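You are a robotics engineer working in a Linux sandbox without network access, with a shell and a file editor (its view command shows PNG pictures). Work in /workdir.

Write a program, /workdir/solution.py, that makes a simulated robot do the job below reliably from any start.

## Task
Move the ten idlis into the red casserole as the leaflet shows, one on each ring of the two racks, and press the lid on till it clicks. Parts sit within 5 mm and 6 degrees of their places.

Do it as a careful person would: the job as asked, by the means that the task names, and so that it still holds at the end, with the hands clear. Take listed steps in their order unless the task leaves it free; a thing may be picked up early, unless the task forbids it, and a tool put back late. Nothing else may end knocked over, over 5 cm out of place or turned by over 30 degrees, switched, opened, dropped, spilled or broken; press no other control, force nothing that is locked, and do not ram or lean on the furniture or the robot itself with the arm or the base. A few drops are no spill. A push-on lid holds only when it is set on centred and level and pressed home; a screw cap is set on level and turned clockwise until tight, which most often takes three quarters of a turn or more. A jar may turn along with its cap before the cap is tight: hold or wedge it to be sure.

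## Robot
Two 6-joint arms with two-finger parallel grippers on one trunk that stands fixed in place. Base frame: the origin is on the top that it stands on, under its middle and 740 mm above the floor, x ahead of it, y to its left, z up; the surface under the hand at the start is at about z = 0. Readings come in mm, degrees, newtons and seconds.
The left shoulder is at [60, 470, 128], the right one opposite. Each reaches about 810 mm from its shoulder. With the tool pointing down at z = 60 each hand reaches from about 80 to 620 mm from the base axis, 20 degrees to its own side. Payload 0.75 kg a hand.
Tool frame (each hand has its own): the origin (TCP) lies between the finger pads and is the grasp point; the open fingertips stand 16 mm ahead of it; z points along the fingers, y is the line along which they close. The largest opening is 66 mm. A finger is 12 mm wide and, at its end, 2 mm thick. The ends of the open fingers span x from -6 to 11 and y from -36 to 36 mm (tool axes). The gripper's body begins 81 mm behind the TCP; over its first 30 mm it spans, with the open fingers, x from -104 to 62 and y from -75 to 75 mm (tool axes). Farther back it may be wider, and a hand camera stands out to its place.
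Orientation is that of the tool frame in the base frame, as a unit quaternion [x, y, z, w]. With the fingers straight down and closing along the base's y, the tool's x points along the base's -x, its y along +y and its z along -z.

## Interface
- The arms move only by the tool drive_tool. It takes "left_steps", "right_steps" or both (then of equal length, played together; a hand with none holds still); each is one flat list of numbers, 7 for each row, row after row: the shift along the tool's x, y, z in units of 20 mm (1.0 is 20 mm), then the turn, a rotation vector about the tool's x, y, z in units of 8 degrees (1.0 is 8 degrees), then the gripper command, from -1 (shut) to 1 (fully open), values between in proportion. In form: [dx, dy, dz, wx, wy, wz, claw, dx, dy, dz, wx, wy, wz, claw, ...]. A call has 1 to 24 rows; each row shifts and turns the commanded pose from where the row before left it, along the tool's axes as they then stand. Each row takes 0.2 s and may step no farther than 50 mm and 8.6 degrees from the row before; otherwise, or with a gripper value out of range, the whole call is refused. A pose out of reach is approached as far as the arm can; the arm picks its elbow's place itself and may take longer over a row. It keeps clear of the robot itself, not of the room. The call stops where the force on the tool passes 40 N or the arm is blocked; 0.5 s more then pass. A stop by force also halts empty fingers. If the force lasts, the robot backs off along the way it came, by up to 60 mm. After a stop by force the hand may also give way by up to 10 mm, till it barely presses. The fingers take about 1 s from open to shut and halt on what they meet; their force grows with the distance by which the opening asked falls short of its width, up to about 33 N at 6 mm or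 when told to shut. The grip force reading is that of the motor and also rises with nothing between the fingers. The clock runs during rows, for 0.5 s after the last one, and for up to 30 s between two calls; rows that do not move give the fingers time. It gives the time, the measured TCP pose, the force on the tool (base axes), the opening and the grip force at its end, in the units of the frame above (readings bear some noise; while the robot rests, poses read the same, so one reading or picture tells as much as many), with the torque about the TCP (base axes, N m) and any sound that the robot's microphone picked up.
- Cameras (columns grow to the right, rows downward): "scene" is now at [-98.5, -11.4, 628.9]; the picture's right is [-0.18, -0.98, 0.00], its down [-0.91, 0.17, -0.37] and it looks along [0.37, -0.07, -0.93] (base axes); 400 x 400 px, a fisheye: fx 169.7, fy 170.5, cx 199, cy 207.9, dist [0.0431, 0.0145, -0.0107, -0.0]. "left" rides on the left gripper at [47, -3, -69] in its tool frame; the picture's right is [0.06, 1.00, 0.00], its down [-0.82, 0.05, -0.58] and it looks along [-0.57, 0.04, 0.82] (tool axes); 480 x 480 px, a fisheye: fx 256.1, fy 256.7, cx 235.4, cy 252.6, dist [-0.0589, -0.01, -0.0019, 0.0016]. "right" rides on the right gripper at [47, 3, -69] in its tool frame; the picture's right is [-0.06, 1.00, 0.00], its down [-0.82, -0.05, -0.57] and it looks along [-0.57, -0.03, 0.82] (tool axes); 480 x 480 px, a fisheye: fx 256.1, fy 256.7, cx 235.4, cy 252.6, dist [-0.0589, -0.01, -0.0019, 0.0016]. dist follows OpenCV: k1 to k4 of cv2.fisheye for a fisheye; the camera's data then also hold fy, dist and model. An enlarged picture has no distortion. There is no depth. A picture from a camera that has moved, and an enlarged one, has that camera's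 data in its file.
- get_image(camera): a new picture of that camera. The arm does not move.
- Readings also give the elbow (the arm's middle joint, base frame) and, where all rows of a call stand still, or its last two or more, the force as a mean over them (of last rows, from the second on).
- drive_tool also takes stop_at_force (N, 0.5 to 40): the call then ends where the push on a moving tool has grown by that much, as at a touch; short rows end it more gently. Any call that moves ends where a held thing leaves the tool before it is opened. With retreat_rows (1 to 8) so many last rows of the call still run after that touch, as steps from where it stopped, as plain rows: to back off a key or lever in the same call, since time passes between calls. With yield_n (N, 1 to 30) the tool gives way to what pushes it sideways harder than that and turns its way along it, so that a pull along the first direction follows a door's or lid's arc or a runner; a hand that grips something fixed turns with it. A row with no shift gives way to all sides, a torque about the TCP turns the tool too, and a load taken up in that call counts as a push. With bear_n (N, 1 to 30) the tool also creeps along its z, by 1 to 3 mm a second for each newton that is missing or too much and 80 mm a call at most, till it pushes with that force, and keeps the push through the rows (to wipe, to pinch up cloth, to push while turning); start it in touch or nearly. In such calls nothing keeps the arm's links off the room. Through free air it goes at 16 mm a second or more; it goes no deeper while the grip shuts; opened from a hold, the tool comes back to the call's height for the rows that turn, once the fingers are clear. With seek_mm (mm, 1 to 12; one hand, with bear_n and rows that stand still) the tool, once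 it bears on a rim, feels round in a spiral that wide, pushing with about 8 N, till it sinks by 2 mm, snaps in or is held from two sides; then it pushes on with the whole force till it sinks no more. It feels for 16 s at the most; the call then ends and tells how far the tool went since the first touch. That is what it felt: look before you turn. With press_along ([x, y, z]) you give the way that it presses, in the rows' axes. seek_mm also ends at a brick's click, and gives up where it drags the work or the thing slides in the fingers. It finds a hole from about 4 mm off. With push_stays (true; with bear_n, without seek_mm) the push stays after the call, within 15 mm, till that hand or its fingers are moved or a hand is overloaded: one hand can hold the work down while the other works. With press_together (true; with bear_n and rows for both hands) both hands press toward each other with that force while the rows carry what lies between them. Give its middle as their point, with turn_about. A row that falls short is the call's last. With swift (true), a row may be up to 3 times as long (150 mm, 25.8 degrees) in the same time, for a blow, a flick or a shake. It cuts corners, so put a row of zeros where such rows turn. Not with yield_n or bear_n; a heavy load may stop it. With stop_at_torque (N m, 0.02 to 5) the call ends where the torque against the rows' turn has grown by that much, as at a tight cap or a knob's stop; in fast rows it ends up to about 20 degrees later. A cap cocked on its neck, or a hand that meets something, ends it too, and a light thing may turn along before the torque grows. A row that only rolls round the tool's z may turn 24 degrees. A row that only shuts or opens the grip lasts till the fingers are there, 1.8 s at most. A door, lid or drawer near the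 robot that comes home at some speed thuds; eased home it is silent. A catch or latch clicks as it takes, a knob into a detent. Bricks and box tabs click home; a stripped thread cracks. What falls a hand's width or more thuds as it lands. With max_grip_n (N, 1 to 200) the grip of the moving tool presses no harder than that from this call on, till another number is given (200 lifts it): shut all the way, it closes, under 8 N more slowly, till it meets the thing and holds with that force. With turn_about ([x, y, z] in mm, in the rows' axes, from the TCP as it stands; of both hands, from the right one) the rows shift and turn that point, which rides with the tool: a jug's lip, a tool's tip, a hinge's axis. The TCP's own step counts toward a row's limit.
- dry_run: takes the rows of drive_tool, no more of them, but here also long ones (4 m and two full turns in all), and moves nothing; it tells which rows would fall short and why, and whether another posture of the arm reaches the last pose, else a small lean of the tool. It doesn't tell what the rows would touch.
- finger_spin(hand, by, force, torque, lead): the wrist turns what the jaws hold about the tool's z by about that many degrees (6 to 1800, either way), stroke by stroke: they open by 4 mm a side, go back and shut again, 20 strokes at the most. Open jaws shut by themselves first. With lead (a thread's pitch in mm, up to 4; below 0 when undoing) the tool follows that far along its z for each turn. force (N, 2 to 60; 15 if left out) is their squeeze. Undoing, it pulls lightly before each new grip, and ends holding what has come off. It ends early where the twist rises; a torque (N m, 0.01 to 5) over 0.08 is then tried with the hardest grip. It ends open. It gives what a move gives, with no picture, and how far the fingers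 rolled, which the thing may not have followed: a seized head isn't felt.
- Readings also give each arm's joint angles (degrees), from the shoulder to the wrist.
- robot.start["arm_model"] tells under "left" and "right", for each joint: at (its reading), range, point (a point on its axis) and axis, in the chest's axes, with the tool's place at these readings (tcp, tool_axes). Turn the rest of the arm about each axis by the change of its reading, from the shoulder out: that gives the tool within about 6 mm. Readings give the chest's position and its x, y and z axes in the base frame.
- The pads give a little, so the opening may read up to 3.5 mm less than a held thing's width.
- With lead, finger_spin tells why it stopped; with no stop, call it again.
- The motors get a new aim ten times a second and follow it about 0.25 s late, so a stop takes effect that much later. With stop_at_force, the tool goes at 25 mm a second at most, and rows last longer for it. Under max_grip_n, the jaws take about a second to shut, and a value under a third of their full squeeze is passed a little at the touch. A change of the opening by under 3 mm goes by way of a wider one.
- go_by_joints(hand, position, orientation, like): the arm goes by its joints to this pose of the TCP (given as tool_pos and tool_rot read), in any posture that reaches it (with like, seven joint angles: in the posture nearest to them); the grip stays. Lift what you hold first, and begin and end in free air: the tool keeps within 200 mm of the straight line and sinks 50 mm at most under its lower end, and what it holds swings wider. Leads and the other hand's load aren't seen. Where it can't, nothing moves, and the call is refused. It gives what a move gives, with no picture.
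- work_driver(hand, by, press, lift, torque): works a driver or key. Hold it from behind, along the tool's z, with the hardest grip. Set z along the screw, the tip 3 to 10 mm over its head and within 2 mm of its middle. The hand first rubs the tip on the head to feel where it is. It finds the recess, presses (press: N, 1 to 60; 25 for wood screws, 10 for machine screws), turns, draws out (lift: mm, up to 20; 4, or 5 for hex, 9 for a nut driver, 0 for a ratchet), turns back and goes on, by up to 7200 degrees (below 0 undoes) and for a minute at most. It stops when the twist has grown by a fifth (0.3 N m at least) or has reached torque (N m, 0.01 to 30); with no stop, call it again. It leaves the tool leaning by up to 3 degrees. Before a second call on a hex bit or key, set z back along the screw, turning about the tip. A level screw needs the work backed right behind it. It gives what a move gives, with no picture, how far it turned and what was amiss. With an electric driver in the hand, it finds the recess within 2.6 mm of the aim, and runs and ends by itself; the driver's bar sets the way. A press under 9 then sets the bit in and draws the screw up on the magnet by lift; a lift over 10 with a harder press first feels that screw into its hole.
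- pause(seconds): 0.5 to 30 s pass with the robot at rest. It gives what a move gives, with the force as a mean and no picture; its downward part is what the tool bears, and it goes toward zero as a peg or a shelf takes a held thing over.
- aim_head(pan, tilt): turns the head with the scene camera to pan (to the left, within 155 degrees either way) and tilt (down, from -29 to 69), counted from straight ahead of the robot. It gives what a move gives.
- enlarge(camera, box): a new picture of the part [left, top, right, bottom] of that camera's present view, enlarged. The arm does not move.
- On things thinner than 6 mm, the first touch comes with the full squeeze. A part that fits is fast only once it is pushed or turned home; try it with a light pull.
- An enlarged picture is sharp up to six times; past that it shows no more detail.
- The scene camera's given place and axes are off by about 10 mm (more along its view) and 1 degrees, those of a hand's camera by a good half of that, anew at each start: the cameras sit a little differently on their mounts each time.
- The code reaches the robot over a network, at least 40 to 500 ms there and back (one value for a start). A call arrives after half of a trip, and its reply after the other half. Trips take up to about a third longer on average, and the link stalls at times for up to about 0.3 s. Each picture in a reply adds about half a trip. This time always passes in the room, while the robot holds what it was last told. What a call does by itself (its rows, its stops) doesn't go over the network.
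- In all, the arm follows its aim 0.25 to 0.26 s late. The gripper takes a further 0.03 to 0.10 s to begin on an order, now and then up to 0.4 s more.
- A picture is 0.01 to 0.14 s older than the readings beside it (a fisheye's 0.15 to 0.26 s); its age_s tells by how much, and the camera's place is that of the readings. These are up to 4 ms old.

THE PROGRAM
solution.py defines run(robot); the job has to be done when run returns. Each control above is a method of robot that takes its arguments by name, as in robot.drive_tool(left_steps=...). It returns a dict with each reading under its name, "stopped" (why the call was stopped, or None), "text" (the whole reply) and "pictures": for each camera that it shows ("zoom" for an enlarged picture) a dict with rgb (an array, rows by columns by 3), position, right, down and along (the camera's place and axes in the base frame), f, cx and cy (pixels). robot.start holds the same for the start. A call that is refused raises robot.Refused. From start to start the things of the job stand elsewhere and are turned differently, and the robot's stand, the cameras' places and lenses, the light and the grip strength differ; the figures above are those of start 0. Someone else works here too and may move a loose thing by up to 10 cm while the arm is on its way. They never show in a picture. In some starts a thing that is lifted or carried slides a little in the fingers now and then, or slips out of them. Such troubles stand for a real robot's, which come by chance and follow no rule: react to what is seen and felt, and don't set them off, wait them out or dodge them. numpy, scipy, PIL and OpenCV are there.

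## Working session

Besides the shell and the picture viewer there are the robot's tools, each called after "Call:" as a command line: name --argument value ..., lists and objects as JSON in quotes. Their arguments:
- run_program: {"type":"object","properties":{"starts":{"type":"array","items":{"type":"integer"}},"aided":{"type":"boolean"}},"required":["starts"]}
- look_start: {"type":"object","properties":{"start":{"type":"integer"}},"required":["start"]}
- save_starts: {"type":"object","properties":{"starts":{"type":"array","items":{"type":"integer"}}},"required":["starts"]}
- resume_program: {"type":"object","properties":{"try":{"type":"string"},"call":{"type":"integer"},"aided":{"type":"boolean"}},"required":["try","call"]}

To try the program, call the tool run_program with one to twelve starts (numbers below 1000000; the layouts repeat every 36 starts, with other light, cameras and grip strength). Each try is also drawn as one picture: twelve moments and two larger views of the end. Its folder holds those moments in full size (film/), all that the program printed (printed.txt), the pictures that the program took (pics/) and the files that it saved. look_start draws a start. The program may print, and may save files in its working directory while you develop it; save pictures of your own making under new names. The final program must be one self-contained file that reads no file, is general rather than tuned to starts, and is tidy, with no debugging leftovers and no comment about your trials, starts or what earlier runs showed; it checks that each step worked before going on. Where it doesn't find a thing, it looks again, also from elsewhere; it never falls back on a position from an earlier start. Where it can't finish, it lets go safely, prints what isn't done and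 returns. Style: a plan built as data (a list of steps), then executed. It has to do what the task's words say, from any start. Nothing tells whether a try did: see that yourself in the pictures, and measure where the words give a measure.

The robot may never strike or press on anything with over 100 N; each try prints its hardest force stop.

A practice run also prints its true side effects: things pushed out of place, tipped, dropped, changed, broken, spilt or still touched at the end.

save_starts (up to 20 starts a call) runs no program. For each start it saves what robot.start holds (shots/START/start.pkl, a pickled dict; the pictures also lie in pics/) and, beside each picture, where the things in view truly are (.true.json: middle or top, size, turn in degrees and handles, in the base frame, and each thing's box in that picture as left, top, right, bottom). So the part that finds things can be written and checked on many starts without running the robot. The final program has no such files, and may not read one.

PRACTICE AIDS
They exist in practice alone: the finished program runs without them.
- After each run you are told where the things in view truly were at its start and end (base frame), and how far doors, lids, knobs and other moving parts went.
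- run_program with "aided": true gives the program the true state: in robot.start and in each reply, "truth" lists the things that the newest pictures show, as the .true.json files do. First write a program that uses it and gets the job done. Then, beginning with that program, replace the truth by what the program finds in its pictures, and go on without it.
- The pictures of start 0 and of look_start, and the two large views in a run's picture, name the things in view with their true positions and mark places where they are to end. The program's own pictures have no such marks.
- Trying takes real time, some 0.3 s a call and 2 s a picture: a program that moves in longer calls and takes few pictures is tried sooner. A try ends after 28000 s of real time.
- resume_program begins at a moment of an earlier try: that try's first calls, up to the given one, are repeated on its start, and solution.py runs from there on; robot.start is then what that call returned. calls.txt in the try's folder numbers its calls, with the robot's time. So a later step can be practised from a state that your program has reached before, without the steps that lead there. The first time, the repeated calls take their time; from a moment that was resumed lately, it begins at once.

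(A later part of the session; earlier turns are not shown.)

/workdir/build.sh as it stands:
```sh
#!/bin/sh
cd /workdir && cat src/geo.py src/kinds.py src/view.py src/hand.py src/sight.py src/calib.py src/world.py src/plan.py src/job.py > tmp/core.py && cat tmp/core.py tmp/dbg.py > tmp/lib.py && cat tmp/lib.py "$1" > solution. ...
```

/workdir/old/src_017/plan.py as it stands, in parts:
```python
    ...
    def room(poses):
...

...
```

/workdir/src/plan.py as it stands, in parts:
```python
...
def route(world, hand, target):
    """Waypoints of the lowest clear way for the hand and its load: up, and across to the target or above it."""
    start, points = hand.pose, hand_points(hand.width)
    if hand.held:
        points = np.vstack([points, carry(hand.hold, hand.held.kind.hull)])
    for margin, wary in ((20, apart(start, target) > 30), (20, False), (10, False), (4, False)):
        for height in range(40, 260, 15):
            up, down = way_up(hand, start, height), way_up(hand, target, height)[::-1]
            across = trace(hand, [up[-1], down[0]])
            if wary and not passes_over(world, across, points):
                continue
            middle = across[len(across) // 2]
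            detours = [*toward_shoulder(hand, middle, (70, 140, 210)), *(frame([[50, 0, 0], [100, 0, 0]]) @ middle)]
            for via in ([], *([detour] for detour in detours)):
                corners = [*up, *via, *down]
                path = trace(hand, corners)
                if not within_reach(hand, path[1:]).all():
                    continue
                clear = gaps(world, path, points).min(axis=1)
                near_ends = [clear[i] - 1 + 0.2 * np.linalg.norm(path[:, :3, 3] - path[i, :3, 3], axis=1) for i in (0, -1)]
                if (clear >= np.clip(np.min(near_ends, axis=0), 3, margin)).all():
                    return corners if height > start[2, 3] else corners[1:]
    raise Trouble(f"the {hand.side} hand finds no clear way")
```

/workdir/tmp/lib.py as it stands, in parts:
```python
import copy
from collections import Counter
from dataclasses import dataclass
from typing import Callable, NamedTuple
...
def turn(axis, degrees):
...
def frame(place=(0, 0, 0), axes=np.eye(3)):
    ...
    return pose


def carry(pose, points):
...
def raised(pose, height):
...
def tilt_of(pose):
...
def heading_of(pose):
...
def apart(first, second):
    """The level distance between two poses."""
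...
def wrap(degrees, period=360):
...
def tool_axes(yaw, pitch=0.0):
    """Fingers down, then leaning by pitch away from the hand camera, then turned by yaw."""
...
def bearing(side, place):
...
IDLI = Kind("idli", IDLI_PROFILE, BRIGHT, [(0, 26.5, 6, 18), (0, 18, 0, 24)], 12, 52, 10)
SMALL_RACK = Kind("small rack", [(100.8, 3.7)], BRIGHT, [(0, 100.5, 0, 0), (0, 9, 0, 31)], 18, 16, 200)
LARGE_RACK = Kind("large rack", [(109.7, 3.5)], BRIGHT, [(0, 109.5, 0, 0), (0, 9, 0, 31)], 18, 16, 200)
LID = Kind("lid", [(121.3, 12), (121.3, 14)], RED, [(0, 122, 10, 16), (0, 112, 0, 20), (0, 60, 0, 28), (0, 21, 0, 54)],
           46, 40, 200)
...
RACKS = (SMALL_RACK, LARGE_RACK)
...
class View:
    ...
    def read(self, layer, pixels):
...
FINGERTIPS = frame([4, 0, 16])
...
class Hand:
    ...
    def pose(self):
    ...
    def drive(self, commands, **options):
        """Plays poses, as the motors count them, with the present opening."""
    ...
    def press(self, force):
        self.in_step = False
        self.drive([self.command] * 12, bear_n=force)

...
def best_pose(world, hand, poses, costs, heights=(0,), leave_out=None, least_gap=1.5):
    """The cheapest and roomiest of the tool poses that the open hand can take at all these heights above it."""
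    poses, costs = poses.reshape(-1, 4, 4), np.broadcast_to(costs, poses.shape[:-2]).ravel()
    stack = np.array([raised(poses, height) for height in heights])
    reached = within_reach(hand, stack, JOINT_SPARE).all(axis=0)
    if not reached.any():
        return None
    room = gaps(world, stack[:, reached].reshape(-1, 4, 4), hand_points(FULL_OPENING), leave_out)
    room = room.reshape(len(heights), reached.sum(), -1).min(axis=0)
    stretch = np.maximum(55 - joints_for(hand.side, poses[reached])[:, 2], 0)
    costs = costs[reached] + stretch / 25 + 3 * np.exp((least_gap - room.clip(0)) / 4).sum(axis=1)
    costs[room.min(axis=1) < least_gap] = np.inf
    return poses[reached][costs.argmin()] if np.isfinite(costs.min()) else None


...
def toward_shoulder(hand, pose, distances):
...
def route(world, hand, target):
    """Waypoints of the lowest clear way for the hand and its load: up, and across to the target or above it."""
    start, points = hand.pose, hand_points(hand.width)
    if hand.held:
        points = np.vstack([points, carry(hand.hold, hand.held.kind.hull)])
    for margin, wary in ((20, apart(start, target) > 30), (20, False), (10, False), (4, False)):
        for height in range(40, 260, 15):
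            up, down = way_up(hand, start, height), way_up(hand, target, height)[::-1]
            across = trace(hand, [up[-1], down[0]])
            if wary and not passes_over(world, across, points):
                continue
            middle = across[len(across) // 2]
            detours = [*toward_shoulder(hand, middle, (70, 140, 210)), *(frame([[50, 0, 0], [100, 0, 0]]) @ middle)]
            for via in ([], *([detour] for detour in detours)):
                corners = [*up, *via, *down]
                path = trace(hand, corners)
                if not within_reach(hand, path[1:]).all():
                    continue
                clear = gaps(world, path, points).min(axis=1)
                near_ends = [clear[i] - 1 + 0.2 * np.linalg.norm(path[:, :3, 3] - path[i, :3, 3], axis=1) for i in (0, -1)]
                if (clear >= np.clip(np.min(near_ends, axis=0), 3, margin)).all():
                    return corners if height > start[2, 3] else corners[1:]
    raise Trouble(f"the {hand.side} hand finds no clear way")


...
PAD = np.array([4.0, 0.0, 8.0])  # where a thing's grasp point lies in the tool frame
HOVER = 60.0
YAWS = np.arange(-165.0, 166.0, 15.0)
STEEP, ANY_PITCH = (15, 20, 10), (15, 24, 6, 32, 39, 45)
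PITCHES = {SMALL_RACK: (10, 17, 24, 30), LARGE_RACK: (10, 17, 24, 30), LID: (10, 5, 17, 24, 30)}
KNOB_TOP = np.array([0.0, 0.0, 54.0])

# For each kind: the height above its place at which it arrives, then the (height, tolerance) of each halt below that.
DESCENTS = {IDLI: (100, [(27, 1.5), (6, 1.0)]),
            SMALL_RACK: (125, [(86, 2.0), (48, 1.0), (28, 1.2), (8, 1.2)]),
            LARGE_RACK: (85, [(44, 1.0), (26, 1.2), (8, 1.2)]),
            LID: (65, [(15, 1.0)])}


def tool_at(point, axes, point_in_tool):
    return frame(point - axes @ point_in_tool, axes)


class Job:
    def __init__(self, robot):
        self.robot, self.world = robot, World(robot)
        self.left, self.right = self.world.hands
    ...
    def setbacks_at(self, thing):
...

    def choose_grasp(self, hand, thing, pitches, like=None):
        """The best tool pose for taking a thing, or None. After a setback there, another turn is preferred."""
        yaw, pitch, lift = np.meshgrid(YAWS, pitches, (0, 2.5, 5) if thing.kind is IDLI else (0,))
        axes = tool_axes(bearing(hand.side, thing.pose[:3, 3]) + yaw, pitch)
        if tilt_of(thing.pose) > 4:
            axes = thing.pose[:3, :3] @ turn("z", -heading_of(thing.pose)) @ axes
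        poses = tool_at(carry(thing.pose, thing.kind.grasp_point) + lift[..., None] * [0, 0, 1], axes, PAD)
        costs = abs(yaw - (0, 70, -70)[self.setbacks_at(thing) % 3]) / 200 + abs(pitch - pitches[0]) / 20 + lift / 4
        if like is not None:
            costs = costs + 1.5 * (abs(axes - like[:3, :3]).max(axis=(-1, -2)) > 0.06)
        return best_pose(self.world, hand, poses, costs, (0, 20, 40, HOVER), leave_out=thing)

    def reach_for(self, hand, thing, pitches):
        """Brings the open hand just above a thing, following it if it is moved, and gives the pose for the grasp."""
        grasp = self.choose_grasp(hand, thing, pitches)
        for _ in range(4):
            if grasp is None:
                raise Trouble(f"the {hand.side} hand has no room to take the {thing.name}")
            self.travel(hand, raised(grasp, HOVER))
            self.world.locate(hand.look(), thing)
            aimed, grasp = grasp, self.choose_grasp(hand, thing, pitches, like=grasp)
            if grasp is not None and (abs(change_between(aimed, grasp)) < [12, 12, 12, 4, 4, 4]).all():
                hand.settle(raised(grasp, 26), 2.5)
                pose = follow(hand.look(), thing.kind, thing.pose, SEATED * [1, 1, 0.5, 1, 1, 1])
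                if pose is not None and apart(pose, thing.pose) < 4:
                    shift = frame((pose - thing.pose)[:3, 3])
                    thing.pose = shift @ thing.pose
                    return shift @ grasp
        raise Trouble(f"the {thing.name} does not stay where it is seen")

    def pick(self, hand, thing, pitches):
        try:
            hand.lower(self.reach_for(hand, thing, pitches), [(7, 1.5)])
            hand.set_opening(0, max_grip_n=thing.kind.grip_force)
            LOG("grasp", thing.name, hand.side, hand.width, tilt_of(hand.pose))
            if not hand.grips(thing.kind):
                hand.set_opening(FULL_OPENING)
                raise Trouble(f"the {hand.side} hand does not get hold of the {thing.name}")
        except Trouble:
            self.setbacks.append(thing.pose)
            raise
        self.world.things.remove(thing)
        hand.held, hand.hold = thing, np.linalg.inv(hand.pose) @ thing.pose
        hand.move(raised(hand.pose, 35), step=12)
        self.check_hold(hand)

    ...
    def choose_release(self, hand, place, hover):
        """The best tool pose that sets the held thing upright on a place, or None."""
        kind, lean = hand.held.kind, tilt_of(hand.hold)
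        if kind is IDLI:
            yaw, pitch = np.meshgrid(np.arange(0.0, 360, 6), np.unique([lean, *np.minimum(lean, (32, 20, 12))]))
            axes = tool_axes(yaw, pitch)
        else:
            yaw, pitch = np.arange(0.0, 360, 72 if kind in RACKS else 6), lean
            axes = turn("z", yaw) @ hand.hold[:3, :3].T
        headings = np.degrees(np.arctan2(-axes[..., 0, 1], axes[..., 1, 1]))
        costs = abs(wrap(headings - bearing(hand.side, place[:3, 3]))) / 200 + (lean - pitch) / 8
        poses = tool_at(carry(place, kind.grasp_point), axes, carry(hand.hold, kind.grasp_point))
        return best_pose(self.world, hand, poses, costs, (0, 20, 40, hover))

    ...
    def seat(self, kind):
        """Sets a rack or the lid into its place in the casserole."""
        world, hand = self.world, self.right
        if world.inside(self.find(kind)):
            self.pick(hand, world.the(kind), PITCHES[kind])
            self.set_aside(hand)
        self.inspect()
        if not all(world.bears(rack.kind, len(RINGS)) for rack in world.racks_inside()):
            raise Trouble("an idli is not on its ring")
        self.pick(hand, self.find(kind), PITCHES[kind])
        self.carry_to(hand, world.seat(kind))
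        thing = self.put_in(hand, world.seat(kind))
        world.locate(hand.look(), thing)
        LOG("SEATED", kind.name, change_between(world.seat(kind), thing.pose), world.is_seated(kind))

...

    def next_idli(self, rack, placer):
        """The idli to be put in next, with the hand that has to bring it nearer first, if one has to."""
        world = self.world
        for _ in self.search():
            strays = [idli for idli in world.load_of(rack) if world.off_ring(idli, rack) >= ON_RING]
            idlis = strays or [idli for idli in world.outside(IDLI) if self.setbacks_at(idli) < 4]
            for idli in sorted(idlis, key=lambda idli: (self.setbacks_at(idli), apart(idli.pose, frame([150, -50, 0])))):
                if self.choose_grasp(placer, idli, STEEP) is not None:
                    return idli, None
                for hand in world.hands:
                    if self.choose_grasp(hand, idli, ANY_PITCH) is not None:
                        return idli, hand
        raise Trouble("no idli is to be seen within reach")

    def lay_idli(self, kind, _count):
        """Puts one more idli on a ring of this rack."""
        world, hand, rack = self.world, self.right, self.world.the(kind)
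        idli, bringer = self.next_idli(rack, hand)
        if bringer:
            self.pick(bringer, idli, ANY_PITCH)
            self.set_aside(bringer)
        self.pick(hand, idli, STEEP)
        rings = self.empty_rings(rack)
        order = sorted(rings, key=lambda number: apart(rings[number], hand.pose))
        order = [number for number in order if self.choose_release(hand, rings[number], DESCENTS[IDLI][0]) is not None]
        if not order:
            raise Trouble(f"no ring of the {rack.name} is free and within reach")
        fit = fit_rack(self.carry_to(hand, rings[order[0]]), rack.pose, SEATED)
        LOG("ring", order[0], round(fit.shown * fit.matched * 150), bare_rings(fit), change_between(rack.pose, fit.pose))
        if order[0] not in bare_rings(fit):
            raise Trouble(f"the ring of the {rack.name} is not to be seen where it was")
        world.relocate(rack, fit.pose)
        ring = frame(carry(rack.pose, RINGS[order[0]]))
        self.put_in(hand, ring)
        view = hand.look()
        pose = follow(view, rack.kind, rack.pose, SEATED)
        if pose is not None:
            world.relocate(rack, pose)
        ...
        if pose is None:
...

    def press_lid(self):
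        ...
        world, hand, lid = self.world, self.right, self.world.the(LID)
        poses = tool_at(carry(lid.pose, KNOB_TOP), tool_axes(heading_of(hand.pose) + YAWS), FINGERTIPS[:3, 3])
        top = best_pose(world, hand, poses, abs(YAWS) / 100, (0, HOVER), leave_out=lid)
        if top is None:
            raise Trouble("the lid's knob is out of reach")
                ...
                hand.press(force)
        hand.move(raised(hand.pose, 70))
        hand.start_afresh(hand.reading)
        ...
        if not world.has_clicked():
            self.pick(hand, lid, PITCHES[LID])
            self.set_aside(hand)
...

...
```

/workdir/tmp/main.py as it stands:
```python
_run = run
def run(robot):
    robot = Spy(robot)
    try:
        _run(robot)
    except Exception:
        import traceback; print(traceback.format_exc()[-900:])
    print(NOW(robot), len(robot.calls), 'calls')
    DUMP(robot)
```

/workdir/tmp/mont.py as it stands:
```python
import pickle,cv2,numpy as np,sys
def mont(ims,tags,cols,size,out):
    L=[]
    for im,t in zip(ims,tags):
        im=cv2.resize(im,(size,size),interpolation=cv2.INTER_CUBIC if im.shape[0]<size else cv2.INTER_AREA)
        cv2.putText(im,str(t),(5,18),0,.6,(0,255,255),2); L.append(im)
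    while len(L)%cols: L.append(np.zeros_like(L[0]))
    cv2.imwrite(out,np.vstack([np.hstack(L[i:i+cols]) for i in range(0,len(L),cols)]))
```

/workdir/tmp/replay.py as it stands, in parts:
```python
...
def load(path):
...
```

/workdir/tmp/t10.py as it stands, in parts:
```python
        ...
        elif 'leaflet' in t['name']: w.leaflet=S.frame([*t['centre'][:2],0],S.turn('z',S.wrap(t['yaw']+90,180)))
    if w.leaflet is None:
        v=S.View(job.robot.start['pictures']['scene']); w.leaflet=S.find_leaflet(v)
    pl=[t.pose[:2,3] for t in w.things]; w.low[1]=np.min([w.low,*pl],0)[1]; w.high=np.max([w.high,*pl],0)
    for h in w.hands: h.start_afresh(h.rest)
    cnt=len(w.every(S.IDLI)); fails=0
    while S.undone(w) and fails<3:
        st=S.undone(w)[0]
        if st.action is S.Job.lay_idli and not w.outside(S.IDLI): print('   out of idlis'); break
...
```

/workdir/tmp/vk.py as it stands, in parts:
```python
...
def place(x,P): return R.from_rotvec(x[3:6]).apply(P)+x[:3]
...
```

```bash
cd /workdir && python - <<'E'
def sub(path, old, new, n=1):
    s=open(path).read(); assert s.count(old)==n,(path,old,s.count(old)); open(path,'w').write(s.replace(old,new))
sub('src/plan.py','3 * np.exp((least_gap - room.clip(0)) / 4).sum(axis=1)','3 * np.exp((max(least_gap, 1.5) - room.clip(-9)) / 4).sum(axis=1)')
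sub('src/plan.py','''            detours = [*toward_shoulder(hand, middle, (70, 140, 210)), *(frame([[50, 0, 0], [100, 0, 0]]) @ middle)]
''','''            detours = [*toward_shoulder(hand, middle, (70, 140, 210)), *(frame([[50, 0, 0], [100, 0, 0]]) @ middle),
                       *toward_shoulder(hand, up[-1], (70, 170)), *toward_shoulder(hand, down[0], (70, 170))]
''')
sub('src/job.py','''HOVER = 60.0
YAWS = np.arange(-165.0, 166.0, 15.0)
STEEP, ANY_PITCH = (15, 20, 10), (15, 24, 6, 32, 39, 45)
PITCHES = {SMALL_RACK: (10, 17, 24, 30), LARGE_RACK: (10, 17, 24, 30), LID: (10, 5, 17, 24, 30)}
KNOB_TOP = np.array([0.0, 0.0, 54.0])
''','''KNOB_TOP = np.array([0.0, 0.0, 54.0])
YAWS = np.arange(-170.0, 171.0, 10.0)


class Approach(NamedTuple):
    """How a hand may come at a thing: its leans (the best first), the height it looks from and the room it needs."""
    pitches: tuple
    hover: float = 60.0
    least_gap: float = 1.5


BY_KNOB = Approach((10, 5, 17, 24, 30))
STEEP = Approach((15, 20, 10))  # leaves an idli in the fingers as the casserole needs it
LEANING = Approach((15, 24, 6, 32, 39, 45))
CRAMPED = Approach((15, *range(-15, 56, 5)), 42.0, -2.0)
''')
sub('src/job.py','def choose_grasp(self, hand, thing, pitches, like=None):','def choose_grasp(self, hand, thing, approach, like=None):')
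sub('src/job.py','np.meshgrid(YAWS, pitches, (0, 2.5, 5)','np.meshgrid(YAWS, approach.pitches, (0, 2.5, 5)')
sub('src/job.py','''        costs = abs(yaw - (0, 70, -70)[self.setbacks_at(thing) % 3]) / 200 + abs(pitch - pitches[0]) / 20 + lift / 4
''','''        turned = (0, 70, -70)[self.setbacks_at(thing) % 3]
        costs = abs(yaw - turned) / 200 + abs(pitch - approach.pitches[0]) / 20 + lift / 4
''')
sub('src/job.py','(0, 20, 40, HOVER), leave_out=thing)','np.linspace(0, approach.hover, 4), thing, approach.least_gap)')
sub('src/job.py','def reach_for(self, hand, thing, pitches)','def reach_for(self, hand, thing, approach)')
sub('src/job.py','grasp = self.choose_grasp(hand, thing, pitches)','grasp = self.choose_grasp(hand, thing, approach)')
sub('src/job.py','raised(grasp, HOVER)','raised(grasp, approach.hover)')
sub('src/job.py','thing, pitches, like=grasp','thing, approach, like=grasp')
sub('src/job.py','def pick(self, hand, thing, pitches)','def pick(self, hand, thing, approach)')
sub('src/job.py','self.reach_for(hand, thing, pitches)','self.reach_for(hand, thing, approach)')
sub('src/job.py','PITCHES[kind]','BY_KNOB',2); sub('src/job.py','PITCHES[LID]','BY_KNOB')
sub('src/job.py','''        kind, lean = hand.held.kind, tilt_of(hand.hold)
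        if kind is IDLI:
            yaw, pitch = np.meshgrid(np.arange(0.0, 360, 6), np.unique([lean, *np.minimum(lean, (32, 20, 12))]))
            axes = tool_axes(yaw, pitch)
        else:
            yaw, pitch = np.arange(0.0, 360, 72 if kind in RACKS else 6), lean
            axes = turn("z", yaw) @ hand.hold[:3, :3].T
        headings = np.degrees(np.arctan2(-axes[..., 0, 1], axes[..., 1, 1]))
        costs = abs(wrap(headings - bearing(hand.side, place[:3, 3]))) / 200 + (lean - pitch) / 8
''','''        kind, lean = hand.held.kind, np.degrees(np.arcsin(-hand.hold[0, 2]))
        if kind is IDLI:
            yaw, tipped = np.meshgrid(np.arange(0.0, 360, 6), (-20, -10, -5, 0, 5, 10))
            axes = tool_axes(yaw, lean + tipped)
        else:
            axes, tipped = turn("z", np.arange(0.0, 360, 72 if kind in RACKS else 6)) @ hand.hold[:3, :3].T, 0
        headings = np.degrees(np.arctan2(-axes[..., 0, 1], axes[..., 1, 1]))
        costs = abs(wrap(headings - bearing(hand.side, place[:3, 3]))) / 200 + abs(tipped) / 5
''')
sub('src/job.py','''    def next_idli(self, rack, placer):
        """The idli to be put in next, with the hand that has to bring it nearer first, if one has to."""
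        world = self.world
''','''    def next_idli(self, rack):
        """The idli to be put in next, with the hand and the approach that can take it."""
        world = self.world
''')
sub('src/job.py','''            for idli in sorted(idlis, key=lambda idli: (self.setbacks_at(idli), apart(idli.pose, frame([150, -50, 0])))):
                if self.choose_grasp(placer, idli, STEEP) is not None:
                    return idli, None
                for hand in world.hands:
                    if self.choose_grasp(hand, idli, ANY_PITCH) is not None:
                        return idli, hand
''','''            idlis.sort(key=lambda idli: (self.setbacks_at(idli), apart(idli.pose, frame([150, -50, 0]))))
            for ways in ([(self.right, STEEP), (self.left, LEANING), (self.right, LEANING)],
                         [(self.left, CRAMPED), (self.right, CRAMPED)]):
                for idli, (hand, approach) in itertools.product(idlis, ways):
                    if self.choose_grasp(hand, idli, approach) is not None:
                        return idli, hand, approach
''')
sub('src/job.py','''        idli, bringer = self.next_idli(rack, hand)
        if bringer:
            self.pick(bringer, idli, ANY_PITCH)
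''','''        idli, bringer, approach = self.next_idli(rack)
        if approach is not STEEP:
            self.pick(bringer, idli, approach)
''')
sub('src/job.py','''        poses = tool_at(carry(lid.pose, KNOB_TOP), tool_axes(heading_of(hand.pose) + YAWS), FINGERTIPS[:3, 3])
        top = best_pose(world, hand, poses, abs(YAWS) / 100, (0, HOVER), leave_out=lid)
''','''        yaw, pitch = np.meshgrid(YAWS, (0, 7, 14, 21))
        poses = tool_at(carry(lid.pose, KNOB_TOP), tool_axes(heading_of(hand.pose) + yaw, pitch), FINGERTIPS[:3, 3])
        top = best_pose(world, hand, poses, abs(yaw) / 100 + pitch / 20, (0, 60), leave_out=lid)
''')
sub('src/job.py','raised(hand.pose, 70)','raised(hand.pose, 60)')
sub('src/hand.py','''        self.drive([self.command] * 12, bear_n=force)''','''        self.drive([self.command] * 12, bear_n=force, press_along=(-self.pose[2, :3]).tolist())''')
sub('src/geo.py','import copy\n','import copy\nimport itertools\n')
E
python - <<'E'
import sys; sys.path.insert(0,'/workdir/tmp')
import os; os.system('cd /workdir && ./build.sh tmp/main.py')
from replay import *
S=load('/workdir/tmp/lib.py'); np=S.np
h=np.linalg.inv(S.frame([0,0,0],S.tool_axes(30,15)))@S.frame([0,0,0],S.turn('z',77)); print(np.degrees(np.arcsin(-h[0,2])))
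E
cd tmp; python - <<'E'
s=open('t10.py').read()
s=s.replace("    if w.leaflet is None:\n","""    if w.leaflet is None:
        for side in ('left','right'):
            for t in json.load(open(f'/workdir/shots/{n}/pics/000_{side}.true.json'))['things']:
                if 'leaflet' in t['name']: w.leaflet=S.frame([*t['centre'][:2],0],S.turn('z',S.wrap(t['yaw']+90,180)))
    if w.leaflet is None:
        picks.append('est')
""")
open('t10.py','w').write(s)
E
(timeout 560 python t10.py $(seq 0 2 35) > t10a.txt 2>&1 &) ; timeout 560 python t10.py $(seq 1 2 35) > t10b.txt 2>&1; sleep 15; cat t10a.txt t10b.txt | sed 's/l15 r15/./g' | cut -c1-200 | grep -v ' 0 [0-9]*s \[\]$'; cat t10a.txt t10b.txt | wc -l; grep -c est t10a.txt t10b.txt; grep -E '^(4|27|12) ' t10?.txt
```

```text
15.000000000000014
   lay idli 1 of 5 on the small rack the right hand finds no clear way [array([103., -18.,   0.]), array([157., 245.,   0.])]
   lay idli 5 of 5 on the large rack the right hand finds no clear way [array([103., -18.,   0.])]
2 10 True est r10 r15 . . . . r10 . . l24 r15 l24 r15 3 39s []
   lay idli 4 of 5 on the large rack the left hand finds no clear way [array([705., 252.,   0.])]
     held at [634. 134.  55.] [-21.  52.  52. -43.  52.  69.]
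   out of idlis
6 10 True est r10 r20 . . r15 r15 r10 . r15 . l45 l39 r15 3 32s []
   lay idli 5 of 5 on the large rack the left hand finds no clear way [array([701., 134.,   0.])]
   lay idli 5 of 5 on the large rack the left hand finds no clear way [array([701., 134.,   0.])]
12 10 True est r10 r15 r15 r15 . . r10 . . . . 3 39s []
39
t10a.txt:13
t10b.txt:15
t10a.txt:4 10 True r10 l15 r15 l15 r15 l15 r15 l15 r15 l15 r15 r10 l15 r15 l15 r15 l15 r15 l24 r15 l55 r15 r10 0 32s []
t10a.txt:12 10 True est r10 r15 r15 r15 l15 r15 l15 r15 r10 l15 r15 l15 r15 l15 r15 l15 r15 3 39s []
t10b.txt:27 10 True r10 r15 r15 l15 r15 l15 r15 l15 r15 r10 l15 r15 l45 r15 l15 r15 l15 r15 r5 r15 r10 0 33s []
```

```bash
cd /workdir && python - <<'E'
def sub(path, old, new, n=1):
    s=open(path).read(); assert s.count(old)==n,(path,old,s.count(old)); open(path,'w').write(s.replace(old,new))
sub('src/plan.py','''            middle = across[len(across) // 2]
            detours = [*toward_shoulder(hand, middle, (70, 140, 210)), *(frame([[50, 0, 0], [100, 0, 0]]) @ middle),
                       *toward_shoulder(hand, up[-1], (70, 170)), *toward_shoulder(hand, down[0], (70, 170))]
''','''            detours = [detour for pose in across[[len(across) // 2, 0, -1]] for detour in
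                       (*toward_shoulder(hand, pose, (80, 190)), *(frame([[70, 0, 0], [-90, 0, 0]]) @ pose))]
''')
sub('src/plan.py','np.clip(np.min(near_ends, axis=0), 3, margin)','np.clip(np.min(near_ends, axis=0), -3, margin)')
E
./build.sh tmp/main.py; cd tmp; (timeout 560 python t10.py 2 6 > t10a.txt 2>&1 &) ; timeout 560 python t10.py 12 14 > t10b.txt 2>&1; sleep 15; cat t10a.txt t10b.txt | sed 's/l15 r15/./g' | cut -c1-200
```

```text
2 10 True est r10 r20 r15 . . . r10 . . . l24 r15 l24 r15 r10 0 36s []
6 10 True est r10 r20 . . r15 r15 r10 . r15 . l45 r15 l39 r15 r10 0 35s []
12 10 True est r10 r15 r15 r15 . . r10 . . . . l55 r15 r10 0 32s []
14 10 True est r10 r15 r15 r15 . . r10 l24 r15 . l39 r15 . l32 r15 r10 0 36s []
```

```bash
cd /workdir && df -h . | tail -1; du -sh runs
```

```text
/dev/vda        252G  2.4G   79G   3% /
740M	runs
```

Call:
run_program --starts '[0,4,20]' --aided true

```text
start 0: the program ran to its end; ended at 828 s after 476 calls; force stops 0; side effects: none; picture: runs/018_start0/film.png
truly, at the start (base frame, mm): red casserole middle [307.0, -172.0, 45.0], turned -87.0 degrees; small rack middle [321.0, -433.0, 16.0], turned -96.0 degrees; small idli middle [664.0, 161.0, 12.0], turned 39.0 degrees; small idli middle [334.0, 162.0, 17.0], turned -23.0 degrees; small idli middle [155.0, 151.0, 12.0], turned -45.0 degrees; small idli middle [266.0, 69.0, 17.0], turned 111.0 degrees; small idli middle [185.0, 260.0, 12.0], turned -139.0 degrees; large rack middle [601.0, -535.0, 16.0], turned -152.0 degrees; small idli middle [504.0, 33.0, 12.0], turned 48.0 degrees; small idli middle [644.0, 328.0, 12.0], turned 89.0 degrees; small idli middle [461.0, 414.0, 12.0], turned 58.0 degrees; small idli middle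 [456.0, 199.0, 17.0], turned 86.0 degrees; small idli middle [506.0, -90.0, 12.0], turned 90.0 degrees; red lid middle [254.0, -700.0, 27.0], turned 95.0 degrees; muslin-lined steamer plate middle [315.0, 105.0, 17.0], turned -90.0 degrees; muslin-lined steamer plate middle [505.0, 235.0, 17.0], turned -90.0 degrees
truly, at the end (base frame, mm): red casserole middle [372.0, -180.0, 45.0], turned -86.0 degrees; small idli middle [320.0, -218.0, 63.0], turned 26.0 degrees; large rack middle [370.0, -180.0, 62.0], turned 54.0 degrees; small idli middle [644.0, 328.0, 12.0], turned 89.0 degrees; small idli middle [461.0, 414.0, 12.0], turned 58.0 degrees; small idli middle [391.0, -241.0, 63.0], turned 131.0 degrees; small idli middle [506.0, -90.0, 12.0], turned 90.0 degrees; red lid middle [254.0, -700.0, 27.0], turned 95.0 degrees; muslin-lined steamer plate middle [505.0, 235.0, 17.0], turned -90.0 degrees; muslin-lined steamer plate middle [316.0, 105.0, 17.0], turned -90.0 degrees
While trying to find the things and calibrate the arms: the casserole has been moved
While trying to set the large rack on the casserole's ledge: an idli is not on its ring
While trying to lay idli 5 of 5 on the small rack: the idli is not where it was
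While trying to lay idli 5 of 5 on the small rack: the idli is not where it was
While trying to lay idli 1 of 5 on the large rack: the right hand does not get hold of the idli
Not done: lay idli 5 of 5 on the small rack
Not done: lay idli 3 of 5 on the large rack
Not done: lay idli 4 of 5 on the large rack
Not done: lay idli 5 of 5 on the large rack
Not done: set the lid on
Not done: press the lid till it clicks
t=828 476 calls

start 4: the program ran to its end; ended at 1104 s after 654 calls; force stops 0; side effects: none; picture: runs/018_start4/film.png
truly, at the start (base frame, mm): red casserole middle [327.0, -87.0, 45.0], turned -88.0 degrees; small rack middle [314.0, -337.0, 16.0], turned -1.0 degrees; small idli middle [496.0, -32.0, 12.0], turned -174.0 degrees; small idli middle [334.0, 212.0, 17.0], turned -23.0 degrees; small idli middle [166.0, 179.0, 12.0], turned -98.0 degrees; small idli middle [297.0, 318.0, 12.0], turned 96.0 degrees; small idli middle [334.0, 97.0, 17.0], turned 178.0 degrees; large rack middle [622.0, -540.0, 16.0], turned -90.0 degrees; small idli middle [674.0, 393.0, 12.0], turned -82.0 degrees; small idli middle [550.0, 134.0, 12.0], turned -57.0 degrees; small idli middle [406.0, 423.0, 12.0], turned -69.0 degrees; small idli middle [456.0, 249.0, 17.0], turned 86.0 degrees; small idli middle [615.0, 237.0, 14.0], turned -140.0 degrees; red lid middle [346.0, -598.0, 27.0], turned -179.0 degrees; muslin-lined steamer plate middle [315.0, 155.0, 17.0], turned -90.0 degrees; leaflet middle [648.0, -149.0, 133.0], turned -89.0 degrees
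truly, at the end (base frame, mm): red casserole middle [327.0, -87.0, 45.0], turned -88.0 degrees; small idli middle [496.0, -32.0, 12.0], turned -174.0 degrees; large rack middle [327.0, -88.0, 62.0], turned -18.0 degrees; small idli middle [674.0, 393.0, 12.0], turned -82.0 degrees; small idli middle [272.0, -50.0, 63.0], turned -151.0 degrees; small idli middle [276.0, -125.0, 63.0], turned -92.0 degrees; small idli middle [615.0, 237.0, 14.0], turned -139.0 degrees; red lid middle [346.0, -598.0, 27.0], turned -179.0 degrees; muslin-lined steamer plate middle [505.0, 285.0, 17.0], turned -90.0 degrees; muslin-lined steamer plate middle [315.0, 155.0, 17.0], turned -90.0 degrees
While trying to lay idli 2 of 5 on the large rack: the idli is not to be seen where it was put
While trying to lay idli 1 of 5 on the large rack: the idli is not where it was
Not done: set the large rack on the casserole's ledge
Not done: lay idli 3 of 5 on the large rack
Not done: lay idli 4 of 5 on the large rack
Not done: lay idli 5 of 5 on the large rack
Not done: set the lid on
Not done: press the lid till it clicks
t=1104 654 calls

start 20: the program ran to its end; ended at 799 s after 453 calls; force stops 0; side effects: none; picture: runs/018_start20/film.png
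truly, at the start (base frame, mm): red casserole middle [261.0, -152.0, 45.0], turned -91.0 degrees; small rack middle [321.0, -409.0, 16.0], turned -96.0 degrees; small idli middle [238.0, 254.0, 12.0], turned 79.0 degrees; small idli middle [124.0, 40.0, 12.0], turned 159.0 degrees; small idli middle [266.0, 141.0, 17.0], turned 44.0 degrees; small idli middle [232.0, 18.0, 14.0], turned 98.0 degrees; small idli middle [334.0, 47.0, 17.0], turned 178.0 degrees; large rack middle [609.0, -507.0, 16.0], turned -101.0 degrees; small idli middle [728.0, 213.0, 12.0], turned -12.0 degrees; small idli middle [524.0, 292.0, 17.0], turned -48.0 degrees; small idli middle [354.0, 301.0, 12.0], turned 127.0 degrees; small idli middle [571.0, 411.0, 12.0], turned -150.0 degrees; small idli middle [491.0, -38.0, 12.0], turned 36.0 degrees; red lid middle [281.0, -681.0, 27.0], turned -87.0 degrees; muslin-lined steamer plate middle [315.0, 105.0, 17.0], turned -90.0 degrees; muslin-lined steamer plate middle [505.0, 235.0, 17.0], turned -90.0 degrees
truly, at the end (base frame, mm): red casserole middle [261.0, -152.0, 45.0], turned -91.0 degrees; large rack middle [261.0, -150.0, 62.0], turned -19.0 degrees; small idli middle [728.0, 213.0, 12.0], turned -12.0 degrees; small idli middle [280.0, -92.0, 63.0], turned -167.0 degrees; small idli middle [211.0, -113.0, 63.0], turned 49.0 degrees; small idli middle [210.0, -186.0, 63.0], turned -167.0 degrees; small idli middle [325.0, -152.0, 63.0], turned -9.0 degrees; red lid middle [281.0, -681.0, 27.0], turned -87.0 degrees; muslin-lined steamer plate middle [505.0, 234.0, 17.0], turned -90.0 degrees; muslin-lined steamer plate middle [315.0, 105.0, 17.0], turned -90.0 degrees
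While trying to lay idli 4 of 5 on the large rack: the idli is not to be seen where it was put
While trying to lay idli 5 of 5 on the large rack: the right hand does not get hold of the idli
While trying to lay idli 5 of 5 on the large rack: the right hand does not get hold of the idli
While trying to set the large rack on the casserole's ledge: the right hand has no room to take the large rack
While trying to set the large rack on the casserole's ledge: the right hand has no room to take the large rack
While trying to set the large rack on the casserole's ledge: the right hand has no room to take the large rack
While trying to set the large rack on the casserole's ledge: the right hand has no room to take the large rack
Not done: set the large rack on the casserole's ledge
Not done: lay idli 5 of 5 on the large rack
Not done: set the lid on
Not done: press the lid till it clicks
t=799 453 calls
```

```bash
cd /workdir; grep -v -e settle -e opened -e final runs/018_start20/log.txt | cut -c1-150 | sed -n 1,75p
```

```text
  0 start
  0 STEP find the things and calibrate the arms 
  8 survey {'casserole': 1, 'lid': 1, 'small rack': 1, 'large rack': 1, 'steamer plate': 2, 'idli': 10} 10 0
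 14    glance 0.00 0.00
 17    glance 0.00 0.00
 27    glance 0.00 0.00
 37 survey {'casserole': 1, 'lid': 1, 'small rack': 1, 'large rack': 1, 'steamer plate': 2, 'idli': 10} 10 0
 37 calib left 14 12 0.35 0.72 [ 0.9 -0.   0.1 -1.7  0.8  2.4 -0.8  0.1 -0. ]
 37 calib right 14 10 0.25 0.41 [ 1.   0.2 -0.  -1.2 -1.9  1.8  0.2 -0.1 -0. ]
 37 survey {'casserole': 1, 'lid': 1, 'small rack': 1, 'large rack': 1, 'steamer plate': 2, 'idli': 10} 10 0
 37 STEP set the small rack on the casserole's floor t=52
 39    saw casserole 0.72 1.00 [ 262.1 -150.6    0.3] off [1.1 1.5 0.1]
 41    glance 1.00 0.32
 43    rack 143 [0, 1, 2, 3, 4] [ 325.7 -407.3   -0.5] 0.38 off [ 4.8  1.7 -1. ]
 45    follow small rack 124 [0, 1, 2, 3, 4] [ 0.1  0.3 -0.2  0.  -0.   0. ]
 48 grasp small rack right 14.80 10.10
 50    follow small rack 69 [0, 2, 3, 4] [ 0.3 -0.3  0.6  0.1 -0.2 -0.1]
 50 hold 14.80 [ 2.5 -0.2  6.9] off [ 5.2  2.  -0.6]
 52    glance 0.60 0.30
 53    follow small rack 69 [0, 2, 3, 4] [-0. -0. -0. -0. -0.  0.]
 53 hold 14.80 [ 2.5 -0.2  6.9] off [2.7 1.6 1.4]
 61    rack 150 [0, 1, 2, 3, 4] [ 261.8 -150.6   10.9] 0.26 off [1.9 1.4 0.4]
 61 SEATED small rack [-0.3 -0.   0.8  0.2  0.2 72. ] True
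 61 STEP lay idli 1 of 5 on the small rack t=114
 63    glance 0.57 0.46
 65    saw idli 1.00 0.92 [123.1  40.1   2. ] off [-1.3  0.5  0.8]
 67    follow idli 1.00 0.89 [ 0.3 -0.3  1.1  0.4  0.7  0. ]
 70 grasp idli right 50.50 15.03
 72    follow idli 0.68 0.96 [-0.7 -0.5 -0.8  1.8  3.2 -0. ]
 72 hold 50.50 [ 4.5 -0.4  5.5] off [-0.3  1.1  1.9]
 74    glance 0.82 0.35
 75    follow idli 0.69 0.94 [-0.1  0.2 -0.2  0.3  0.3 -0. ]
 75 hold 50.50 [ 4.5 -0.5  5.8] off [2.1 2.1 0.8]
 75 ring 1 83 [0, 1, 2] [-0.1  0.4  0.1 -0.1  0.   0.1]
 81    follow small rack 60 [0, 2] [-0.2  0.1 -0.2  0.2  0.1  0. ]
 81    follow idli 1.00 0.79 [-0.1 -0.7 -0.5  0.1  0.1  0. ]
 81 LAID 1.39 off [1.4 1.2 0.3] off [1.6 2.  0.3]
 81 STEP lay idli 2 of 5 on the small rack t=144
 84    glance 0.62 0.29
 86    saw idli 1.00 0.81 [232.1  19.9   1.3] off [ 0.1  1.9 -0.7]
 86    saw idli 0.68 0.92 [333.2  49.8   5.6] off [-0.5  2.8  0.2]
 88    follow idli 1.00 0.79 [ 0.   0.4  1.   0.5 -1.2 -0. ]
 91 grasp idli right 49.70 10.52
 93    follow idli 0.64 0.91 [ 0.3  2.1  1.7  4.9 -7.1  0. ]
 93 hold 49.70 [5.8 0.1 1.7] off [-0.4  1.4  1.9]
 96    glance 0.89 0.48
 97    follow idli 0.62 0.91 [-0.1 -0.1  0.2 -0.4  0.4  0. ]
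 97 hold 49.60 [5.8 0.1 1.5] off [2.  1.9 1.5]
 97 ring 0 58 [0, 4] [ 0.2 -0.4 -0.3  0.  -0.1 -0. ]
103    follow small rack 30 [4] [-0.2  0.6  0.1  0.  -0.  -0. ]
103    follow idli 1.00 0.90 [ 0.3  0.6 -0.   0.1 -0.1  0. ]
103 LAID 2.13 off [1.5 1.6 0.1] off [1.6 2.1 0.1]
103 STEP lay idli 3 of 5 on the small rack t=185
105    glance 1.00 0.53
107    saw idli 1.00 0.96 [333.2  49.6   5.5] off [-0.8  2.7  0.2]
109    follow idli 1.00 0.94 [ 0.1  0.6  0.4  0.6 -0.5 -0. ]
112 grasp idli right 52.00 9.96
114    follow idli 0.76 0.87 [-1.1  1.  -0.3  2.2 -2.2  0. ]
114 hold 52.00 [ 5.1  0.2 12.5] off [-0.8  2.2  0.1]
116    glance 0.90 0.52
118    follow idli 0.75 0.91 [-0.2 -0.1  0.2 -0.5  0.3  0. ]
118 hold 52.00 [ 5.2  0.3 12.3] off [2.6 2.9 0.3]
118 ring 4 56 [3, 4] [ 0.2 -0.4 -0.4 -0.3 -0.   0. ]
127    follow small rack 42 [3] [ 0.1 -0.3 -0.2 -0.1  0.4 -0.2]
127    follow idli 1.00 0.90 [-0.6 -0.2  0.4 -0.   0.  -0. ]
127 LAID 1.20 off [1.7 2.5 0. ] off [ 2.   1.6 -0.5]
127 STEP lay idli 4 of 5 on the small rack t=219
130    glance 1.00 0.43
131    saw idli 1.00 0.89 [265.6 140.8   4.1] off [-0.5  0.  -0.4]
133    follow idli 1.00 0.94 [-0.3 -0.6 -0.1 -0.4  0.3 -0. ]
136 grasp idli left 51.00 14.93
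138    follow idli 0.72 0.73 [ 1.4  0.6  0.5 -0.8  0.9  0. ]
138 hold 51.00 [ 4.   0.6 11.5] off [-0.3  0.9  0.4]
140    glance 0.92 0.44
148    glance 0.53 0.51
```

```bash
cd /workdir && grep -v -e settle -e opened -e final -e glance runs/018_start20/log.txt | cut -c1-150 | awk '$1>=350' | head -70
```

```text
351 grasp idli left 51.70 15.06
353    follow idli 0.64 1.00 [-0.6 -0.   0.9 -0.1  0.9 -0. ]
353 hold 51.70 [2.9 0.1 5.1] off [-4.6  2.6  0. ]
365    saw idli 1.00 0.96 [128.7  21.7   2. ] off [-0.5  1.2  0.8]
367    follow idli 1.00 0.96 [ 0.5 -0.5  1.3  0.7 -0.2 -0. ]
370 grasp idli right 51.80 15.03
372    follow idli 0.64 1.00 [ 0.6 -0.8  0.5  0.1 -1.  -0. ]
372 hold 51.80 [2.8 0.1 4.3] off [ 0.4 -0.6  2.4]
375    follow idli 0.65 0.85 [ 0.1  0.1  0.  -0.1 -0.   0. ]
375 hold 51.80 [2.9 0.1 4.3] off [4.  0.7 1.3]
375 ring 2 60 [2, 3] [-0.1  0.3  0.6  0.1 -0.2  0. ]
384    follow large rack 30 [3] [-1.1  1.5  0.  -0.  -0.1 -0.2]
384    follow idli 1.00 0.56 [-1.3 -0.9 -0.1 -0.1 -0.  -0. ]
384 TROUBLE the idli is not to be seen where it was put
391 survey {'small rack': 1, 'idli': 10, 'large rack': 1, 'casserole': 1, 'lid': 1, 'steamer plate': 2} 1 0
393    saw casserole 0.72 1.00 [ 262.5 -150.5    0.6] off [1.5 1.5 0.2]
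393    saw idli 1.00 1.00 [ 279.  -206.2   51.5] off [ 1.1  6.8 36.4]
393    saw idli 1.00 0.97 [ 325.9 -150.8   50.8] off [1.8 2.1 0.1]
393    saw idli 1.00 0.96 [280.9 -90.9  51.4] off [2.  1.1 0.3]
393    saw idli 1.00 0.90 [ 213.3 -183.8   52.9] off [5.1 2.1 0.9]
393    saw idli 1.00 0.86 [ 211.8 -112.    52. ] off [1.7 1.1 0.6]
393 tier large rack 30 [3] 5 [1.  0.4 2.1 2.8 3.7]
393 STEP lay idli 5 of 5 on the large rack t=686
396    saw idli 1.00 1.00 [ 281.8 -212.    47.2] off [ 4.   0.2 34.7]
396    saw idli 1.00 0.94 [281.1 -91.4  51.7] off [2.1 0.9 0.4]
396    saw idli 0.81 0.84 [ 325.7 -150.4   50.7] off [1.6 2.4 0.1]
396    saw idli 0.74 0.75 [ 210.9 -185.6   51.6] off [2.7 0.5 0.4]
398    follow idli 1.00 1.00 [-0.2  0.2 -5.3 -1.4 -0.3  0. ]
401 grasp idli right 0.00 15.19
402 TROUBLE the right hand does not get hold of the idli
408 survey {'small rack': 1, 'idli': 10, 'large rack': 1, 'casserole': 1, 'lid': 1, 'steamer plate': 2} 1 0
410    saw casserole 0.68 1.00 [ 262.4 -150.7    0.5] off [1.4 1.3 0.2]
410    saw idli 1.00 1.00 [ 279.3 -206.    51.5] off [ 1.3  7.  36.2]
410    saw idli 1.00 0.99 [ 326.3 -150.5   50.4] off [ 2.2  1.5 -0.2]
410    saw idli 1.00 0.92 [281.2 -90.7  51. ] off [ 2.2  1.3 -0. ]
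410    saw idli 1.00 0.92 [ 213.4 -183.7   52.8] off [5.3 2.2 0.7]
410    saw idli 1.00 0.89 [ 211.9 -112.    52. ] off [1.8 1.2 0.4]
410 tier large rack 31 [3] 5 [1.3 0.2 1.7 2.9 3.7]
410 STEP lay idli 5 of 5 on the large rack t=718
413    saw idli 1.00 1.00 [ 282.5 -211.7   47. ] off [ 4.7  0.5 34.4]
413    saw idli 1.00 0.89 [281.6 -91.3  51.8] off [2.6 1.4 0.3]
413    saw idli 0.76 0.85 [ 326.3 -150.1   50.8] off [ 2.3  1.8 -0.1]
415    follow idli 1.00 1.00 [-0.2  0.4 -5.1 -1.3 -0.4 -0. ]
418 grasp idli right 0.00 15.16
419 TROUBLE the right hand does not get hold of the idli
425 survey {'small rack': 1, 'idli': 10, 'large rack': 1, 'casserole': 1, 'lid': 1, 'steamer plate': 2} 1 0
427    saw casserole 0.72 1.00 [ 262.3 -150.7    0.5] off [1.3 1.4 0.2]
427    saw idli 1.00 1.00 [ 280.6 -205.6   51.4] off [ 2.7  7.3 36. ]
427    saw idli 1.00 0.99 [ 327.1 -149.8   50.6] off [ 2.1  2.2 -0.4]
427    saw idli 1.00 0.92 [ 214.6 -183.8   52.8] off [4.4 2.1 0.5]
427    saw idli 1.00 0.90 [281.5 -90.4  51.4] off [ 1.5  1.8 -0. ]
427    saw idli 1.00 0.89 [ 212.6 -112.    51.9] off [1.5 1.2 0.2]
427 tier large rack 31 [3] 5 [1.1 0.3 1.6 3.  3.8]
427 STEP set the large rack on the casserole's ledge t=750
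427 TROUBLE the right hand has no room to take the large rack
433 survey {'small rack': 1, 'idli': 10, 'large rack': 1, 'casserole': 1, 'lid': 1, 'steamer plate': 2} 1 0
435    saw casserole 0.69 1.00 [ 262.3 -151.     0.4] off [1.4 1.1 0.2]
435 STEP set the large rack on the casserole's ledge t=765
435 TROUBLE the right hand has no room to take the large rack
441 survey {'small rack': 1, 'idli': 10, 'large rack': 1, 'casserole': 1, 'lid': 1, 'steamer plate': 2} 1 0
443    saw casserole 0.64 1.00 [ 262.3 -150.3    0.4] off [1.3 1.7 0.2]
443 STEP set the large rack on the casserole's ledge t=779
443 TROUBLE the right hand has no room to take the large rack
449 survey {'small rack': 1, 'idli': 10, 'large rack': 1, 'casserole': 1, 'lid': 1, 'steamer plate': 2} 1 0
451    saw casserole 0.67 1.00 [ 262.4 -150.4    0.4] off [1.4 1.6 0.1]
451 STEP set the large rack on the casserole's ledge t=793
451 TROUBLE the right hand has no room to take the large rack
```

```bash
cd /workdir && grep -e STEP -e TROUBLE -e LAID -e tier -e SEATED -e pentagon -e ODD runs/018_start0/log.txt | cut -c1-150 | sed -n 1,60p; echo; grep -v -e settle -e opened -e final -e glance runs/018_start4/log.txt | cut -c1-150 | grep -B4 -A28 -m1 TROUBLE
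```

```text
  0 STEP find the things and calibrate the arms 
 26 TROUBLE the casserole has been moved
 28 STEP find the things and calibrate the arms t=46
 64 STEP set the small rack on the casserole's floor t=94
 88 SEATED small rack [ 0.  -2.4  0.3 -0.1  0.3 -0.4] True
 88 STEP lay idli 1 of 5 on the small rack t=152
109 LAID 0.46 off [ 0.4 -2.   0.3] off [ 0.2 -1.5 -0.6]
109 STEP lay idli 2 of 5 on the small rack t=183
128 LAID 0.64 off [ 0.3 -2.3 -0.3] off [ 0.7 -1.5 -0.4]
128 STEP lay idli 3 of 5 on the small rack t=214
168 LAID 0.62 off [ 0.5 -2.2  1.1] off [ 0.2 -2.  -0.9]
168 STEP lay idli 4 of 5 on the small rack t=284
209 LAID 1.90 off [ 0.3 -3.  -0.5] off [ 0.8 -2.2 -0.6]
209 STEP lay idli 5 of 5 on the small rack t=359
255 LAID 3.17 off [ 1.3 -3.5 -0.5] off [ 0.7 -2.2 -0.7]
255 STEP set the large rack on the casserole's ledge t=438
257 tier small rack 6 [] 2 [0.5 1.1 0.6 2.5 3.2]
277 SEATED large rack [-0.2 -0.  -6.   0.2  0.3 72. ] True
277 STEP lay idli 1 of 5 on the large rack t=476
316 LAID 1.47 off [ 0.2 -2.2  0.4] off [ 0.7 -2.4 -0.3]
316 STEP lay idli 2 of 5 on the large rack t=546
359 LAID 1.17 off [ 0.7 -2.7 -0.3] off [ 1.4 -2.9 -0.5]
359 STEP set the large rack on the casserole's ledge t=625
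378 tier small rack 6 [] 3 [0.5 1.1 0.6 2.4 3.7]
378 TROUBLE an idli is not on its ring
386 tier small rack 7 [] 3 [0.5 1.1 0.6 2.5 3.6]
386 STEP lay idli 5 of 5 on the small rack t=669
390 TROUBLE the idli is not where it was
398 tier small rack 6 [] 3 [0.5 1.1 0.6 2.3 3.5]
398 STEP lay idli 5 of 5 on the small rack t=690
402 TROUBLE the idli is not where it was
410 tier small rack 7 [] 3 [0.5 1.1 0.6 2.2 3.5]
410 STEP lay idli 5 of 5 on the small rack t=712
431 LAID 2.52 off [ 0.7 -2.8 -0.7] off [ 0.7 -2.4 -0.5]
431 STEP set the large rack on the casserole's ledge t=743
433 tier small rack 8 [] 3 [0.5 1.3 0.6 2.7 3.3]
455 SEATED large rack [ -0.7  -0.1  -5.8  -0.1   0.2 -71.9] True
455 STEP lay idli 1 of 5 on the large rack t=782
465 TROUBLE the right hand does not get hold of the idli
474 tier large rack 90 [1, 2, 3] 5 [1.1 3.8 5.6 5.5 1.5]

412 hold 50.70 [ 3.3 -0.6  7.9] off [ 0.1 -1.1 -0.9]
412 ring 2 79 [2, 3] [ 0.3 -0.6 -0.3 -0.1 -0.2 -0.1]
418    follow large rack 50 [3] [ 0.2  0.  -0.   0.1 -0.3  0. ]
418    follow idli 1.00 0.49 [ 0.3  0.7  0.8 -0.2 -0.  -0. ]
418 TROUBLE the idli is not to be seen where it was put
425 survey {'small rack': 1, 'idli': 9, 'large rack': 1, 'casserole': 1, 'lid': 1, 'steamer plate': 2} 2 0
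427    saw casserole 0.86 1.00 [327.5 -88.1   0.3] off [ 0.5 -1.1  0.1]
427 STEP set the large rack on the casserole's ledge t=755
430    rack 101 [0, 3, 4] [327.8 -89.6  45.9] 0.19 off [ 0.8 -1.6 -0.6]
432    follow large rack 100 [0, 3, 4] [-0.6  0.1 -0.4 -0.   0.1 -0. ]
435 grasp large rack right 15.10 10.31
437    follow large rack 84 [0, 3, 4] [ 1.1  1.2  0.9 -0.   0.   0.1]
437 hold 15.10 [ 5.3 -0.2  4.7] off [-0.  -1.7 -0.1]
447    saw casserole 0.86 1.00 [327.4 -88.3   0.4] off [ 0.4 -1.3  0.2]
447    saw idli 1.00 1.00 [393.2 -93.3  11. ] off [ 1.5 -1.4 -2.3]
447    saw idli 1.00 0.99 [350.4 -30.5  13. ] off [ 1.3 -0.7 -1.5]
447 tier small rack 9 [] 2 [2.6 0.5 1.6 0.3 2.5]
451    rack 100 [0, 3, 4] [ 400.5 -344.7   -0.4] 0.08 off [-0.5 -1.7 -0.9]
453    follow large rack 100 [0, 3, 4] [-0.1  0.1 -0.3  0.1 -0.1  0. ]
456 grasp large rack right 14.80 9.96
458    follow large rack 83 [0, 3, 4] [ 0.2 -0.6  0.4  0.2 -0.4  0.3]
458 hold 14.80 [ 3.5 -0.2  7. ] off [-0.9 -1.1  0.2]
462    follow large rack 83 [0, 3, 4] [-0.   0.  -0.   0.  -0.   0.1]
462 hold 14.80 [ 3.5 -0.2  7. ] off [ 0.1 -1.7  0. ]
469    rack 99 [0, 3, 4] [326.6 -87.6  46.1] 0.27 off [ 0.6 -1.6 -0.4]
469 SEATED large rack [-0.8  0.7 -6.1 -0.1 -0.3 72.3] False
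469 STEP set the large rack on the casserole's ledge t=823
473    rack 88 [0, 3, 4] [327.  -87.   46.1] 0.24 off [ 1.  -1.1 -0.4]
475    follow large rack 67 [0, 3, 4] [-0.2 -0.3  0.1  0.  -0.   0. ]
478 grasp large rack right 15.10 10.05
480    follow large rack 24 [0, 3, 4] [ 0.1  0.3  0.   0.3 -0.2  0. ]
480 hold 15.10 [ 2.7 -0.3  7. ] off [ 1.  -1.2  0. ]
489    saw casserole 0.86 1.00 [327.3 -88.3   0.3] off [ 0.4 -1.3  0.1]
```

```bash
cd /workdir && python - <<'E'
import sys,pickle; sys.path.insert(0,'/workdir/tmp')
from mont import *
ims=[];lab=[]
for run,ids in (('018_start20',(384,393)),('018_start4',(418,447)),('018_start0',(255,257))):
    s,c=pickle.load(open(f'/workdir/runs/{run}/calls.pkl','rb'))
    for i in ids:
        r=c[i-1][2]; ims.append(np.ascontiguousarray(np.uint8(r['pictures']['right']['rgb'])[:320,80:400,::-1])); lab.append(f'{run[9:]}:{i}')
mont(ims,lab,3,500,'/workdir/tmp/a.png')
E
```

```text
(no output)
```

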